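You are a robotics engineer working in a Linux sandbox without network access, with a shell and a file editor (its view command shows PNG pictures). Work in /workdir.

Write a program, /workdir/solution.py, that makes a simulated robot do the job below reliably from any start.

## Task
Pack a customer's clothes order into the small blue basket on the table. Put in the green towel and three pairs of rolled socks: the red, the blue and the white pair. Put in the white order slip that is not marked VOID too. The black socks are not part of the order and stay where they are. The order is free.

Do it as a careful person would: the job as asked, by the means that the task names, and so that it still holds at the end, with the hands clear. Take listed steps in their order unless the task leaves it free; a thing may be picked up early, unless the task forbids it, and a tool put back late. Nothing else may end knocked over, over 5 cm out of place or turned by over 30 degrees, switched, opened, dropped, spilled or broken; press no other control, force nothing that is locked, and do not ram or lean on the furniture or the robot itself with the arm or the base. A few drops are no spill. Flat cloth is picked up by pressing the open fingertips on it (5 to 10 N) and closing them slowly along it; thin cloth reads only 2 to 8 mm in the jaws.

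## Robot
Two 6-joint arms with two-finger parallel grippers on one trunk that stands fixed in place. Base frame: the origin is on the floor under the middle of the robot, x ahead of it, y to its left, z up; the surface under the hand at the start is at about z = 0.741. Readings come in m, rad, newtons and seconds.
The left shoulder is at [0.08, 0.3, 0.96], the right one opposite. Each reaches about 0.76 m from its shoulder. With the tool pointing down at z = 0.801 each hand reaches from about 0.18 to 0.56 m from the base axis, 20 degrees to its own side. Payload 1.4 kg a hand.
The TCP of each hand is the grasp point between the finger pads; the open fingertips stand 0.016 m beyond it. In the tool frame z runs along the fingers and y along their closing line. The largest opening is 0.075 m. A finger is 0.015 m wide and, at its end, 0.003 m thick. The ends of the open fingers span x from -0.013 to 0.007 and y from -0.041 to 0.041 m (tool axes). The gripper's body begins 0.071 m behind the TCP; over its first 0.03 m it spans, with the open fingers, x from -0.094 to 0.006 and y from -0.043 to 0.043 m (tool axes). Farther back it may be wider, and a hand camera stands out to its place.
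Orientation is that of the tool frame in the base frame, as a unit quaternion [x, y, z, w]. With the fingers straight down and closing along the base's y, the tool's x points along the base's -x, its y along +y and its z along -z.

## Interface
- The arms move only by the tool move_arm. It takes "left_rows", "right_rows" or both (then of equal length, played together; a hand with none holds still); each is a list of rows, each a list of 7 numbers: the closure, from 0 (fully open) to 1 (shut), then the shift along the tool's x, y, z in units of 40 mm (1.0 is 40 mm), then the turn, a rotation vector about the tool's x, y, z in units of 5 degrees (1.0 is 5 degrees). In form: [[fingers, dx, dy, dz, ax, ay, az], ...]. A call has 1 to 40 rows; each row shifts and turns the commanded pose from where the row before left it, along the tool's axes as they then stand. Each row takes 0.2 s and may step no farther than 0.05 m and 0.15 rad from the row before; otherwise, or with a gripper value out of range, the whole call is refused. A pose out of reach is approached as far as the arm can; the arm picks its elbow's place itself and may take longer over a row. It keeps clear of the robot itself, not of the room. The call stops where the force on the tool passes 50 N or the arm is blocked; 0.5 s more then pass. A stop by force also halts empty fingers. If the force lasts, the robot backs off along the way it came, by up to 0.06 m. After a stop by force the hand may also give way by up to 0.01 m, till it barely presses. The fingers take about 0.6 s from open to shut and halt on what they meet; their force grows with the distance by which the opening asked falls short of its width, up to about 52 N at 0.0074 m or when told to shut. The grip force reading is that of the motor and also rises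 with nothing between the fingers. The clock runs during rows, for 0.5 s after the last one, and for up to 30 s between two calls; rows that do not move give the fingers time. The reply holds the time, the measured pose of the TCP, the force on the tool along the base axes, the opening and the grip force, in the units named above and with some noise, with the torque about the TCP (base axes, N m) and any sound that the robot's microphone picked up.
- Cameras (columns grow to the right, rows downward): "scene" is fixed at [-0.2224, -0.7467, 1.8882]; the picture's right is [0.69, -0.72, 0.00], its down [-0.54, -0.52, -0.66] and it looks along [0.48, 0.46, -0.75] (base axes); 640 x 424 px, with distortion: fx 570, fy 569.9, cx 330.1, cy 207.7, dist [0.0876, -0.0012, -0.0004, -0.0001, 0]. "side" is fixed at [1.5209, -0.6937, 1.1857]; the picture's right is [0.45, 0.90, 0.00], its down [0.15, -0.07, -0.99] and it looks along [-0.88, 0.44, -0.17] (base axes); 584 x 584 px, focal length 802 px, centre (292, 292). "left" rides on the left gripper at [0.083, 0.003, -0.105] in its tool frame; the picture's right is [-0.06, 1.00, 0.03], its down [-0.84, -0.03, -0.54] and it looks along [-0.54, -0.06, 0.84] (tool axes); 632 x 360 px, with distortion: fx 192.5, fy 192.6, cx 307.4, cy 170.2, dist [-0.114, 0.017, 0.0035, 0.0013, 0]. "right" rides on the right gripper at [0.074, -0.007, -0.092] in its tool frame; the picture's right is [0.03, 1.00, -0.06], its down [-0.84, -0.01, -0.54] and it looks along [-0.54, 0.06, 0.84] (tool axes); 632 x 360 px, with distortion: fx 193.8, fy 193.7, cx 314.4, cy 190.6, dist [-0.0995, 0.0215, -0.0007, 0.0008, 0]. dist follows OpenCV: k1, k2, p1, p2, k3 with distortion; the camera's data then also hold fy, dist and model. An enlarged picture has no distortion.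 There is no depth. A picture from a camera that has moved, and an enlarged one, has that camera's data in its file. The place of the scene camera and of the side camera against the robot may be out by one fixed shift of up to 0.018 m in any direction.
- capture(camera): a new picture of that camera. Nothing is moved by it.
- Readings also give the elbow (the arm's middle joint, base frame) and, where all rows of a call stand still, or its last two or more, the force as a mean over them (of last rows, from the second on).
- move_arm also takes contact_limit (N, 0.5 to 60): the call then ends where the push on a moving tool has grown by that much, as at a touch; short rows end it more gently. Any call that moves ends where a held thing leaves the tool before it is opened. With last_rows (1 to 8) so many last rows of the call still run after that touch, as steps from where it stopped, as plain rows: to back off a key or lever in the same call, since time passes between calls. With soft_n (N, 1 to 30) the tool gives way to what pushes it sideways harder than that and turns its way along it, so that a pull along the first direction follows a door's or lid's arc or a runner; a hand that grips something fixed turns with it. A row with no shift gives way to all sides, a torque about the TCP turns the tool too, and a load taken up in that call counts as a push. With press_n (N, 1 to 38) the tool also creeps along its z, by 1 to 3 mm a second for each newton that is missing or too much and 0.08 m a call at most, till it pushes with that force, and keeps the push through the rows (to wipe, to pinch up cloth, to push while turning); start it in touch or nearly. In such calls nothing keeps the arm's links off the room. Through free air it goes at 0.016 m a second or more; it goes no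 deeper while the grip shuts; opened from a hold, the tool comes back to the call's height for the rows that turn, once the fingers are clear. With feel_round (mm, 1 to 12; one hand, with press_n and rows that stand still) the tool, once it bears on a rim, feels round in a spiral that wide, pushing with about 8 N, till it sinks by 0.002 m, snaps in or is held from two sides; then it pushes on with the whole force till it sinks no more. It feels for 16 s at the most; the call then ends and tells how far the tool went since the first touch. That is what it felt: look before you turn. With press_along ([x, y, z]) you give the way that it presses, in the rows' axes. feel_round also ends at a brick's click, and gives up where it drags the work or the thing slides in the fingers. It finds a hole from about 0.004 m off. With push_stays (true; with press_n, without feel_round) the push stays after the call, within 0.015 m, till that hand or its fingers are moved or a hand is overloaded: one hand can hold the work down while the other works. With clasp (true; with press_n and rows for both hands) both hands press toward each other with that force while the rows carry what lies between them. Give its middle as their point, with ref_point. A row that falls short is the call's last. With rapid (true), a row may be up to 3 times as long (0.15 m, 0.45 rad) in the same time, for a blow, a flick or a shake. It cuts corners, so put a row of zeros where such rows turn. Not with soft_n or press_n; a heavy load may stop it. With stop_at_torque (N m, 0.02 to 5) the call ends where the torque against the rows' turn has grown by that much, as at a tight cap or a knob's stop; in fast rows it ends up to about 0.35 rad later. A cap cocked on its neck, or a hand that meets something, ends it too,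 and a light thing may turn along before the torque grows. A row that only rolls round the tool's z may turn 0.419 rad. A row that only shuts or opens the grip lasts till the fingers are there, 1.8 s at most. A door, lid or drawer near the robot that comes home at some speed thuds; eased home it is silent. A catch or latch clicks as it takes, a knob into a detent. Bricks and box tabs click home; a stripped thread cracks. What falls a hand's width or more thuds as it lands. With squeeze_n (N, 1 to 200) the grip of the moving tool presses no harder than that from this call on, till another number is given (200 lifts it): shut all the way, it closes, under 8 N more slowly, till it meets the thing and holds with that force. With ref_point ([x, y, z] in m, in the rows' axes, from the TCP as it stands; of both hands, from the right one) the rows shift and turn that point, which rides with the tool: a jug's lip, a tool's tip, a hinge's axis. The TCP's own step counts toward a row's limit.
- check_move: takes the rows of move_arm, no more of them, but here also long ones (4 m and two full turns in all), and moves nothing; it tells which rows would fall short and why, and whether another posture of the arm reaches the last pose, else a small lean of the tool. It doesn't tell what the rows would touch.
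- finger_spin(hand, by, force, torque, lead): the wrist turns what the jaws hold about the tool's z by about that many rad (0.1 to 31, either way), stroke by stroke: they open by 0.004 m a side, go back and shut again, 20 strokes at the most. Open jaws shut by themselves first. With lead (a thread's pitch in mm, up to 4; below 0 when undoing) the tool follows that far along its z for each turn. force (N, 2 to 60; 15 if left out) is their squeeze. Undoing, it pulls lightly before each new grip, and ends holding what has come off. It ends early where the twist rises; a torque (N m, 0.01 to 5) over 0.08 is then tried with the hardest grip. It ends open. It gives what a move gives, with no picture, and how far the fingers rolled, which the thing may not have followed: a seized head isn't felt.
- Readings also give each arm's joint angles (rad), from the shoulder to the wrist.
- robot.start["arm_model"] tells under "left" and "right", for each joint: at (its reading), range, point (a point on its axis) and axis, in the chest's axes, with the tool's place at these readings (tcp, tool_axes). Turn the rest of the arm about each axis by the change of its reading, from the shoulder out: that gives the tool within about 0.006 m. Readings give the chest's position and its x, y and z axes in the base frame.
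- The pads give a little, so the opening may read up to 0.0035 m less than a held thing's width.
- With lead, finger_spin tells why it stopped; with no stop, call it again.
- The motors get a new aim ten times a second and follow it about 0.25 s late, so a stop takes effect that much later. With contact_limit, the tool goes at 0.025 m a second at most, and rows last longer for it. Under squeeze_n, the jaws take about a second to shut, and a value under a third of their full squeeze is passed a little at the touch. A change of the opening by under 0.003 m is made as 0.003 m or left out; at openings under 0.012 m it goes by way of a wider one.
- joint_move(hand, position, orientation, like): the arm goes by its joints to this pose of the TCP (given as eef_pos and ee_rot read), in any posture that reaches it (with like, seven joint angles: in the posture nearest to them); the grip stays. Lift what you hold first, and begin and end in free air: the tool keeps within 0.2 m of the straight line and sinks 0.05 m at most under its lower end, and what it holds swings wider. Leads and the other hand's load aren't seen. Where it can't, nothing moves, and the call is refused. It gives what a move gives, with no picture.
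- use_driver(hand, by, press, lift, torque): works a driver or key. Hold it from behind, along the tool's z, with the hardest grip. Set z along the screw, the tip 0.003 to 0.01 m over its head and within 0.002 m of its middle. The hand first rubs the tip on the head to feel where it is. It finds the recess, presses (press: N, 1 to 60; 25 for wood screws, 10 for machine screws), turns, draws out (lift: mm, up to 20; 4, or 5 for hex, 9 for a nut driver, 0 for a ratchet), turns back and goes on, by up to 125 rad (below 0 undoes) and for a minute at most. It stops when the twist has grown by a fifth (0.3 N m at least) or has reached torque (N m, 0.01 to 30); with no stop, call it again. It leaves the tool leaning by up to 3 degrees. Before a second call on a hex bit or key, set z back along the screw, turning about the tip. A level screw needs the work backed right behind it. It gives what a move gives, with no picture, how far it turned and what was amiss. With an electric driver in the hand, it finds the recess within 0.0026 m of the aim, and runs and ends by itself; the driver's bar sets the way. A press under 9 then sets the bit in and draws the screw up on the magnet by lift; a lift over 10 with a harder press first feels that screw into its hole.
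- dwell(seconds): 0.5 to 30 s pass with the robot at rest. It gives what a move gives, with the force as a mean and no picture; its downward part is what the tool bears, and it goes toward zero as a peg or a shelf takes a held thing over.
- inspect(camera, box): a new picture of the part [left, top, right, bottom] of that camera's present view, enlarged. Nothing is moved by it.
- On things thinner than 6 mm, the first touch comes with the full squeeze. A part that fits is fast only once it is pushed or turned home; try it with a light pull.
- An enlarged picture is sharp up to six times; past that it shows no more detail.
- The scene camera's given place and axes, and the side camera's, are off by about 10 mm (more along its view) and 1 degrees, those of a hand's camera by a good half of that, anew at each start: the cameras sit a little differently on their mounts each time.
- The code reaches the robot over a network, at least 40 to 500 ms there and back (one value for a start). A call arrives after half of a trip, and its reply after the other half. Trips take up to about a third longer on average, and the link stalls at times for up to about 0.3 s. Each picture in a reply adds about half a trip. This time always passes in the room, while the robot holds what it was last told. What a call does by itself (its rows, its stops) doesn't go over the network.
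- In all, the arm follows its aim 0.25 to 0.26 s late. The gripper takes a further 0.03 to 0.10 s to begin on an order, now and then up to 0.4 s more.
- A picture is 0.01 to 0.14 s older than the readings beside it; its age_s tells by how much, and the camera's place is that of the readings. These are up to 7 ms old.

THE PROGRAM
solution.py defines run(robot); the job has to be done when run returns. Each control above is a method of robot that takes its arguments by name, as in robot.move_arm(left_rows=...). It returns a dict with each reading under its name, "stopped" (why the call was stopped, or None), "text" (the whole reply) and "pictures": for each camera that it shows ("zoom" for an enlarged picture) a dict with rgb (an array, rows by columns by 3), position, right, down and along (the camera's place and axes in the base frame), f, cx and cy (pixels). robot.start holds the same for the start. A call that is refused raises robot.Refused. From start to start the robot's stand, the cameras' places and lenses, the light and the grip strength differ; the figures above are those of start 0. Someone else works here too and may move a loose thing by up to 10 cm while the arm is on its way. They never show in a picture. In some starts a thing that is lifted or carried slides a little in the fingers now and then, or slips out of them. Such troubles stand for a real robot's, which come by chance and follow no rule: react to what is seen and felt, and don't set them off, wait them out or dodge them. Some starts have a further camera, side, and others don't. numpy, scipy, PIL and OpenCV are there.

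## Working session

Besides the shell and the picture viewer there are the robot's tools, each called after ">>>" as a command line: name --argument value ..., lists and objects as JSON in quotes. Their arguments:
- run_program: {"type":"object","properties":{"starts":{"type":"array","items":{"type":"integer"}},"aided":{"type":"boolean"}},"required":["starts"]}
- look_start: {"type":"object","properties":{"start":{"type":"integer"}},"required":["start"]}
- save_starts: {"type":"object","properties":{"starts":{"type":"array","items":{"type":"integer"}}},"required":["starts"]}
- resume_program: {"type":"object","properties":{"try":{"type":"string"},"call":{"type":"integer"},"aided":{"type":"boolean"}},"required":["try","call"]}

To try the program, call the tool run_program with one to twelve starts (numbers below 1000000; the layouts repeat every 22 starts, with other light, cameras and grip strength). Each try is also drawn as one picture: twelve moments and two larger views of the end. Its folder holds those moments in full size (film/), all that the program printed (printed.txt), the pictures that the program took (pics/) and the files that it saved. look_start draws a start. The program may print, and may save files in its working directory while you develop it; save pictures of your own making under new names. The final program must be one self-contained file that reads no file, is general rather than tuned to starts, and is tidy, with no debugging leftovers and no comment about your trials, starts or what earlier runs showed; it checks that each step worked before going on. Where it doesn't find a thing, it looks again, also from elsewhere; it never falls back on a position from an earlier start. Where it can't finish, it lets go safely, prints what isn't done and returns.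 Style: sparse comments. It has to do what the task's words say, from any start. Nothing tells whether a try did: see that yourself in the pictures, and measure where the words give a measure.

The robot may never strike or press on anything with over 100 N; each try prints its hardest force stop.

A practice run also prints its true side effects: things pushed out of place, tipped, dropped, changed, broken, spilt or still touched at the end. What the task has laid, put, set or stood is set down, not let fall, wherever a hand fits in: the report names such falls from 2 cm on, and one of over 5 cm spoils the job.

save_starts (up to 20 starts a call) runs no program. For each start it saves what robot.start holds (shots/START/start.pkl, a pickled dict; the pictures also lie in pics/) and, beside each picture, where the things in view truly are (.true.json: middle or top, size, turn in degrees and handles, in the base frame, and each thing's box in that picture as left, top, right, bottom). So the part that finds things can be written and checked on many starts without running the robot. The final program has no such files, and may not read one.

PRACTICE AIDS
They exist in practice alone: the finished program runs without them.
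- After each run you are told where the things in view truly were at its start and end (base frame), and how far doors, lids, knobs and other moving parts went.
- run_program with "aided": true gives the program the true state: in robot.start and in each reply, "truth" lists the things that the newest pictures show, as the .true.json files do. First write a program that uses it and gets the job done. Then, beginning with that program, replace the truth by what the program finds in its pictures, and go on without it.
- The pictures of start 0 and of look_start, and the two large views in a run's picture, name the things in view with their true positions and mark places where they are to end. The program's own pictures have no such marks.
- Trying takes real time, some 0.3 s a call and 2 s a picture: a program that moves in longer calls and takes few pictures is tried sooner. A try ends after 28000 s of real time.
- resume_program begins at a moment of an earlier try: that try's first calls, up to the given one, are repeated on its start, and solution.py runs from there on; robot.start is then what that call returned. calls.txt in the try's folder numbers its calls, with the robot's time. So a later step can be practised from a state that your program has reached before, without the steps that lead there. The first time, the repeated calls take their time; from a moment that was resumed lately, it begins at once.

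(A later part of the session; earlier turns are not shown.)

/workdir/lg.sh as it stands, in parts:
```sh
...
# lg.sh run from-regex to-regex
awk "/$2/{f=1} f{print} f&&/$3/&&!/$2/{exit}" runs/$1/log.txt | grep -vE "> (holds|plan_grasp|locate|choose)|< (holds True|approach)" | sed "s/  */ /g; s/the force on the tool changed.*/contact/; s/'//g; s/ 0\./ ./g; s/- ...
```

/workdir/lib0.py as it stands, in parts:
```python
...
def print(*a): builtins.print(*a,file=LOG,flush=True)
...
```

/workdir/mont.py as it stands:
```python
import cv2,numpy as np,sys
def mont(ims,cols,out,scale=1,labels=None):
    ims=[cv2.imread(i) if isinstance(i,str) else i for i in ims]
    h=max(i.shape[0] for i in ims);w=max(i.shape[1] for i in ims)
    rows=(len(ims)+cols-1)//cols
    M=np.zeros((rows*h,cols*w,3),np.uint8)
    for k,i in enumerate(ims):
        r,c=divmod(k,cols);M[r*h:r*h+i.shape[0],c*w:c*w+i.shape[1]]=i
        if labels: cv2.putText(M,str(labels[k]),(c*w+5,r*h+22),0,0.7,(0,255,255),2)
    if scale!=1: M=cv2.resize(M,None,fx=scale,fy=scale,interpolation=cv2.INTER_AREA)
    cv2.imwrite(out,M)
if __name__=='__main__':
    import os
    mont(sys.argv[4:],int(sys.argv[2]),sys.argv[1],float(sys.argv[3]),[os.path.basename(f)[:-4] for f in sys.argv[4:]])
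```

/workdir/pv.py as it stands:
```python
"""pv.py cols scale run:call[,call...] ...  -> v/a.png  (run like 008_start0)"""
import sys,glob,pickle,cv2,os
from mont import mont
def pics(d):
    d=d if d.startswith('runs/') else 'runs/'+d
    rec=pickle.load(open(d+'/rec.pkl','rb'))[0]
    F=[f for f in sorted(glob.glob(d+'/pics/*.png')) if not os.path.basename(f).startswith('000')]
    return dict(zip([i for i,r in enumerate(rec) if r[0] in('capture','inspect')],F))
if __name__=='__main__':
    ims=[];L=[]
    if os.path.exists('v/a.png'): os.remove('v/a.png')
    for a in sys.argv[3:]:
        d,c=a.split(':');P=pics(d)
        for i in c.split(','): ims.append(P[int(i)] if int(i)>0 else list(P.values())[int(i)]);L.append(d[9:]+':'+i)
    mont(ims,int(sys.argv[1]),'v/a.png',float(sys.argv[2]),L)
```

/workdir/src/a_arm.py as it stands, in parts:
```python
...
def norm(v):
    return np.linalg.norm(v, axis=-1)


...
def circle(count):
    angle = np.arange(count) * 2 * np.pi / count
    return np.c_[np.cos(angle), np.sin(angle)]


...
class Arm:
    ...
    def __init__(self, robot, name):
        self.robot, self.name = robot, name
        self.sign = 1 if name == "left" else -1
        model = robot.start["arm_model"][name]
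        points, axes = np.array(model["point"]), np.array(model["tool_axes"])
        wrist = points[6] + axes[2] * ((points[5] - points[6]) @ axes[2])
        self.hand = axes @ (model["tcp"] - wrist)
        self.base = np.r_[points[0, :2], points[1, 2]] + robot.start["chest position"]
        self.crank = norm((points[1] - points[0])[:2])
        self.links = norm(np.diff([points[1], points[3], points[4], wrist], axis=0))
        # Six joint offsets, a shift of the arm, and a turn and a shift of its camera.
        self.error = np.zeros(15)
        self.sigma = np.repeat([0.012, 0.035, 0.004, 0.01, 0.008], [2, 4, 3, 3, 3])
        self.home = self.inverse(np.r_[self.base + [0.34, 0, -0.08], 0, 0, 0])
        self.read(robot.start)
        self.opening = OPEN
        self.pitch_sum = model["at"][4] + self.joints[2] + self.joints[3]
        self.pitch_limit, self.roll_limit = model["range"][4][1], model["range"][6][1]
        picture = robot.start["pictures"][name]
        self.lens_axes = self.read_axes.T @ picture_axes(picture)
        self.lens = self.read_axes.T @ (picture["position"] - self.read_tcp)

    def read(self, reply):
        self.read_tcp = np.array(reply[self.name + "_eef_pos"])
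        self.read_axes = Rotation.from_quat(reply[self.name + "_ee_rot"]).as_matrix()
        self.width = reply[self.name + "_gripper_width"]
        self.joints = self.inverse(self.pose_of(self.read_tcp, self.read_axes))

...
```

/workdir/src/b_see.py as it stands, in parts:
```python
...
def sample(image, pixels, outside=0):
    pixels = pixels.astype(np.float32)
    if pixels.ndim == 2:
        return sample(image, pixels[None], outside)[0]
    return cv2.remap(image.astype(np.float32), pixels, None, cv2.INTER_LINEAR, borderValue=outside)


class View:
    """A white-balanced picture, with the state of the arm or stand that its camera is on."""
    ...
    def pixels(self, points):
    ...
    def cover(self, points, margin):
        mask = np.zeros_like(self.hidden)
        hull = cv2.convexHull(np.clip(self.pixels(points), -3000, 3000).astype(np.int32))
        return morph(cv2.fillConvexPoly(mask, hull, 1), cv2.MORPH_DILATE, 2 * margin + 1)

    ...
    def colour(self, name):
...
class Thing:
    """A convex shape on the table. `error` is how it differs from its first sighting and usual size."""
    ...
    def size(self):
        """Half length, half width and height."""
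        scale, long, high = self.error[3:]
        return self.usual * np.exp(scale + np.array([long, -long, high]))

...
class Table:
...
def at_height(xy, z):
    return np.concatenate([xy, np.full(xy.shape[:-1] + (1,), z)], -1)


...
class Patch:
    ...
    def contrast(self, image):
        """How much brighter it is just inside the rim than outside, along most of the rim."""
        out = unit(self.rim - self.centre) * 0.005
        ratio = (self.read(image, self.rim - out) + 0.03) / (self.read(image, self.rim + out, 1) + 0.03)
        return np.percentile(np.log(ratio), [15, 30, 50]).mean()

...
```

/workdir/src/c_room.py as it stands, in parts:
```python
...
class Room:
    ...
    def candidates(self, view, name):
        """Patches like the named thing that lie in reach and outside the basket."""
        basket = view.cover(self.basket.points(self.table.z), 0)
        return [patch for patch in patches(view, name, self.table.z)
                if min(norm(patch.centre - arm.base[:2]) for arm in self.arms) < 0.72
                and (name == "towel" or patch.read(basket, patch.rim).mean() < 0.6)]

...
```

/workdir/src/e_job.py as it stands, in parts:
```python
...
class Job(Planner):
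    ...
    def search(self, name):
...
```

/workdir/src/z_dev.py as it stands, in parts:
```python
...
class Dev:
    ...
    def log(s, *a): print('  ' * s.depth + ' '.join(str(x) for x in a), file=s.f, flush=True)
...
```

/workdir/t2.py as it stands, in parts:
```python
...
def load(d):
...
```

```bash
cd /workdir && cat > rp.py <<'EOF'
"""Rebuilds the views of a recorded run for offline tests."""
import pickle,sys,time,glob,os,re
exec(''.join(open(f).read() for f in sorted(glob.glob('/workdir/src/[a-x]_*.py'))))
exec(open('/workdir/devdraw.py').read())
from mont import mont
from pv import pics
np.set_printoptions(precision=3,suppress=True,linewidth=200)
class Rb: pass
class Run:
    def __init__(s,d):
        s.d=d=d if d.startswith('runs/') else 'runs/'+d
        s.rec,st=pickle.load(open(d+'/rec.pkl','rb'));s.P=pics(d);r=Rb();r.start=s.rec[0][2];s.job=j=Job(r)
        s.log=open(d+'/log.txt').read().split('\n');s.name=d[5:].replace('start','')
        if not st: return
        for a,(e,l) in zip(j.arms,st[0]): a.error,a.lens=e,l
        j.scene.error=st[1];j.table=Table(st[2])
        def th(v):
            t=Thing(v['name'],v['first'][:2],v['first'][2]);t.error=v['error'];t.usual=v['usual'];return t
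        j.basket=th(st[3]);j.things={n:th(v) for n,v in st[4].items()};s.things=dict(j.things)
    def view(s,i):
        j=s.job;k=i
        while 'left_eef_pos' not in s.rec[k][2]: k-=1
        for a in j.arms: a.read(s.rec[k][2])
        (c,p),=s.rec[i][2]['pictures'].items();p=dict(p,rgb=cv2.imread(s.P[i])[...,::-1])
        return View(p,{g.name:g for g in(*j.arms,j.scene)}[c])
    def calls(s,*pats):
        """capture numbers that follow the given log patterns in turn"""
        out=[];k=0
        for l in s.log:
            if k<len(pats):
                if re.search(pats[k],l): k+=1
            elif m:=re.search(r'#(\d+) capture',l): out.append(int(m[1]));k=0
        return out
def bgr(v): return (np.clip(v.rgb[...,::-1],0,1)*255).astype(np.uint8).copy()
def show(v,P,im=None):
    im=bgr(v) if im is None else im
    for p in P:
        px=np.clip(v.pixels(at_height(p.rim,p.z)),-2000,2000).astype(np.int32);cv2.polylines(im,[px],True,(0,255,255),1);cv2.putText(im,'%.2f'%p.score,tuple(map(int,px.mean(0))),0,.5,(0,0,255),2)
    return im
EOF
cat > t6.py <<'EOF'
from rp import *
ims=[];L=[]
for d in sorted(glob.glob('runs/00[89]_*')):
    r=Run(d);i=r.calls('pack white')[0];v=r.view(i);P=r.job.candidates(v,'white');ims.append(show(v,P));L.append(r.name)
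    print(r.name,[(p.centre,round(p.score,2),round(p.fill,2),round(p.solidity,2),round(p.width,3),round(p.length,3),round(p.contrast(v.rgb.min(2)),2)) for p in P])
mont(ims,3,'v/a.png',0.8,L)
EOF
python3 t6.py | sed 's/np.float[0-9]*//g'
```

```text
008_0 [(array([ 0.276, -0.476]), (1.22), 0.82, 0.98, 0.076, 0.1, (0.49)), (array([ 0.18 , -0.385]), (0.41), 0.83, 0.96, 0.056, 0.102, (0.3))]
008_15 [(array([ 0.297, -0.379]), (1.36), 0.8, 0.97, 0.078, 0.098, (0.57)), (array([ 0.196, -0.335]), (0.24), 0.84, 0.96, 0.072, 0.118, (0.12))]
009_1 [(array([ 0.688, -0.64 ]), (0.74), 0.9, 0.96, 0.073, 0.101, (0.62)), (array([ 0.265, -0.442]), (0.44), 0.77, 0.92, 0.066, 0.084, (0.41))]
009_10 [(array([ 0.355, -0.468]), (1.3), 0.82, 0.98, 0.066, 0.084, (0.59))]
009_2 [(array([ 0.333, -0.274]), (1.1), 0.84, 0.97, 0.07, 0.08, (0.48))]
009_3 [(array([ 0.339, -0.423]), (1.91), 0.81, 0.98, 0.07, 0.086, (0.8))]
009_5 [(array([ 0.363, -0.391]), (0.45), 0.82, 0.95, 0.062, 0.07, (0.24))]
009_7 [(array([ 0.357, -0.466]), (1.5), 0.83, 0.98, 0.074, 0.092, (0.61))]
```

View /workdir/v/a.png

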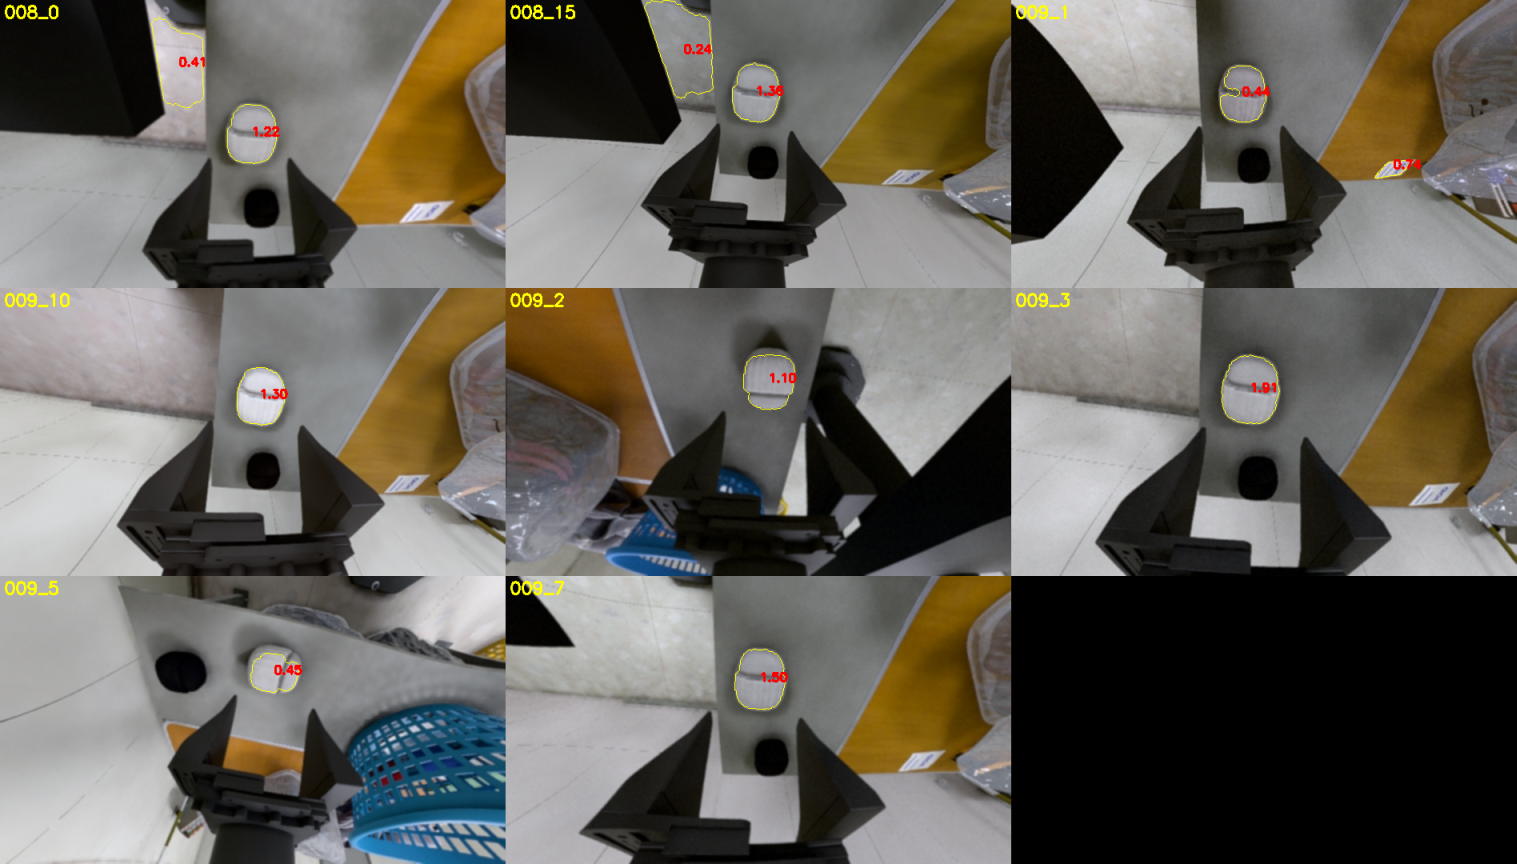

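```bash
cd /workdir && cat > t7.py <<'EOF'
from rp import *
for d in sorted(glob.glob('runs/00[89]_*')):
    r=Run(d);j=r.job;s=r.name
    for n in ('slip','red','blue','white','towel'):
        i=r.calls('choose_place \w+ '+n,'> travel','> travel')
        if not i: continue
        v=r.view(i[0]);m=v.cover(at_height(j.basket.centre+circle(24)*j.basket.size[0]*0.7,j.table.z+0.03),0)>0
        if n=='blue':
            b=v.colour('basket');s+=' basket %.0f'%np.median(v.hue[b])+str(np.histogram(v.hue[b&m],np.arange(185,240,5))[0])
        if n=='red': s+=' before'+str(np.histogram(v.hue[v.colour('basket')&m],np.arange(185,240,5))[0])
        if n=='slip': s+=' sat'+str(np.histogram(v.saturation[m&(v.value>0.3)],np.arange(0,.8,.1))[0])
    print(re.sub(' +',' ',s))
EOF
python3 t7.py 2>&1 | grep -v Warn
```

```text
  i=r.calls('choose_place \w+ '+n,'> travel','> travel')
008_0 sat[ 128 773 348 241 718 1063 1273] before[ 0 0 49 2444 3209 1383 49 13 3 6] basket 206[ 0 0 53 2278 2362 1337 168 1188 188 12]
008_15 sat[ 30 1182 251 141 548 872 934] before[ 0 0 0 4 2689 3401 888 44 13 7] basket 210[ 0 0 1 3 2410 3508 579 1160 218 38]
009_1 sat[ 44 1287 287 248 346 560 833] before[ 0 0 7 1580 3771 532 51 13 21 6] basket 206[ 4 2 7 1707 3193 1197 620 45 13 7]
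009_10 sat[ 89 1221 396 481 748 1213 1744] before[ 0 0 0 2905 2040 289 17 10 1 3] basket 205[ 0 0 0 2846 2145 456 1134 124 11 4]
009_2 sat[ 0 1504 242 196 494 1213 1710] before[ 0 0 0 0 118 4030 1997 157 52 15] basket 212[ 0 0 0 0 71 3241 2836 285 41 12]
009_3 sat[ 528 1110 175 182 619 1175 1317] before[ 0 0 14 4349 4276 498 63 26 14 6] basket 203[ 0 0 2 4805 3630 969 1073 105 43 10]
009_5 sat[ 22 790 482 657 959 1184 1374] before[ 0 0 0 706 2465 999 27 14 7 8] basket 205[ 0 0 0 554 2299 767 339 912 11 6]
009_7 sat[ 69 922 176 155 204 505 1296] before[ 0 194 2728 4223 501 58 21 19 11 9] basket 199[ 0 1 2902 3099 715 1181 143 10 8 2]
```

```bash
cd /workdir && cat > t7.py <<'EOF'
from rp import *
rows=[[],[],[],[],[]]
for d in sorted(glob.glob('runs/00[89]_*')):
    r=Run(d);j=r.job;s=r.name
    for k,n in enumerate(('slip','red','blue','white','towel')):
        i=r.calls(r'choose_place \w+ '+n,'> travel','> travel')
        if not i: rows[k].append(np.zeros((180,180,3),np.uint8));continue
        v=r.view(i[0]);g=np.linspace(-.18,.18,180);xy=j.basket.centre+np.stack(np.meshgrid(g,g),-1)
        rows[k].append(sample(bgr(v),v.pixels(at_height(xy,j.table.z+.03))).astype(np.uint8))
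mont(sum(rows,[]),8,'v/a.png')
EOF
python3 t7.py
```

```text
(no output)
```

View /workdir/v/a.png

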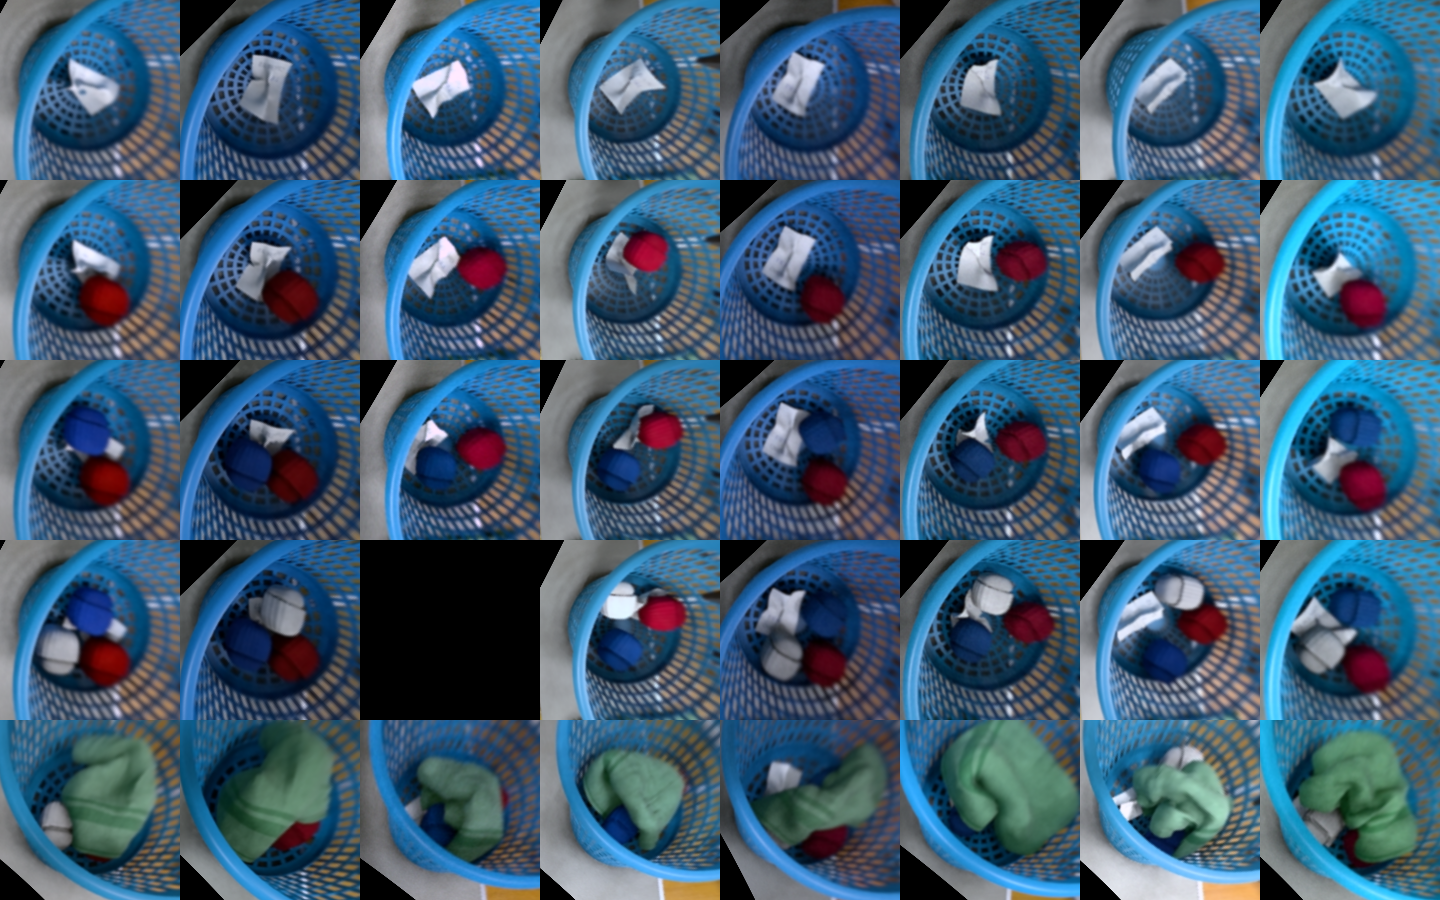

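```bash
cd /workdir && cat > t7.py <<'EOF'
from rp import *
for d in sorted(glob.glob('runs/00[89]_*')):
    r=Run(d);j=r.job;s=r.name
    for k,n in enumerate(('slip','red','blue','white')):
        i=r.calls(r'choose_place \w+ '+n,'> travel','> travel')
        if not i: continue
        v=r.view(i[0]);g=np.linspace(-.14,.14,140);xy=j.basket.centre+np.stack(np.meshgrid(g,g),-1);px=v.pixels(at_height(xy,j.table.z+.03))
        b=v.colour('basket');ins=(norm(xy-j.basket.centre)<j.basket.size[0]*.75)
        s+=' |'+n
        for q in (v.rgb[...,1]/(v.rgb[...,2]+1e-3),v.rgb[...,:2].sum(2)/(v.rgb[...,2]+1e-3)):
            pl=sample(q,px,9);ref=np.median(pl[ins&(sample(b,px)>.5)]);pl[~ins]=9
            m=cv2.dilate(pl,cv2.getStructuringElement(cv2.MORPH_ELLIPSE,(19,19))).min();s+=' %.2f'%(m/ref)
    print(s)
EOF
python3 t7.py
```

```text
008_0 |slip 0.96 0.88 |red 0.96 0.89 |blue 0.55 0.56 |white 0.58 0.63
008_15 |slip 0.95 0.94 |red 0.98 1.05 |blue 0.67 0.64 |white 0.69 0.68
009_1 |slip 1.03 1.11 |red 0.10 1.12 |blue 0.15 0.61
009_10 |slip 1.03 1.10 |red 0.26 1.11 |blue 0.30 0.59 |white 0.37 0.61
009_2 |slip 1.03 1.00 |red 0.45 0.98 |blue 0.41 0.80 |white 0.46 0.84
009_3 |slip 1.05 1.15 |red 0.50 1.31 |blue 0.54 0.82 |white 0.50 0.85
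009_5 |slip 1.03 1.04 |red 0.50 1.22 |blue 0.53 0.57 |white 0.59 0.55
009_7 |slip 0.96 0.85 |red 0.13 0.79 |blue 0.14 0.81 |white 0.12 0.78
```

```bash
cd /workdir && sed -i 's/for q in (v.rgb.*$/for q in (np.where(b,v.rgb[...,1]\/(v.rgb[...,2]+1e-3),1),):/; s/ref=np.median(pl\[ins&(sample(b,px)>.5)\])/ref=np.median(q[b])/' t7.py && python3 t7.py
```

```text
008_0 |slip 0.95 |red 0.95 |blue 0.52 |white 0.54
008_15 |slip 0.95 |red 1.00 |blue 0.64 |white 0.65
009_1 |slip 1.03 |red 1.03 |blue 0.70
009_10 |slip 1.04 |red 1.05 |blue 0.64 |white 0.65
009_2 |slip 1.04 |red 1.00 |blue 0.78 |white 0.76
009_3 |slip 1.05 |red 1.11 |blue 0.74 |white 0.75
009_5 |slip 1.03 |red 1.07 |blue 0.57 |white 0.55
009_7 |slip 0.94 |red 0.92 |blue 0.70 |white 0.68
```

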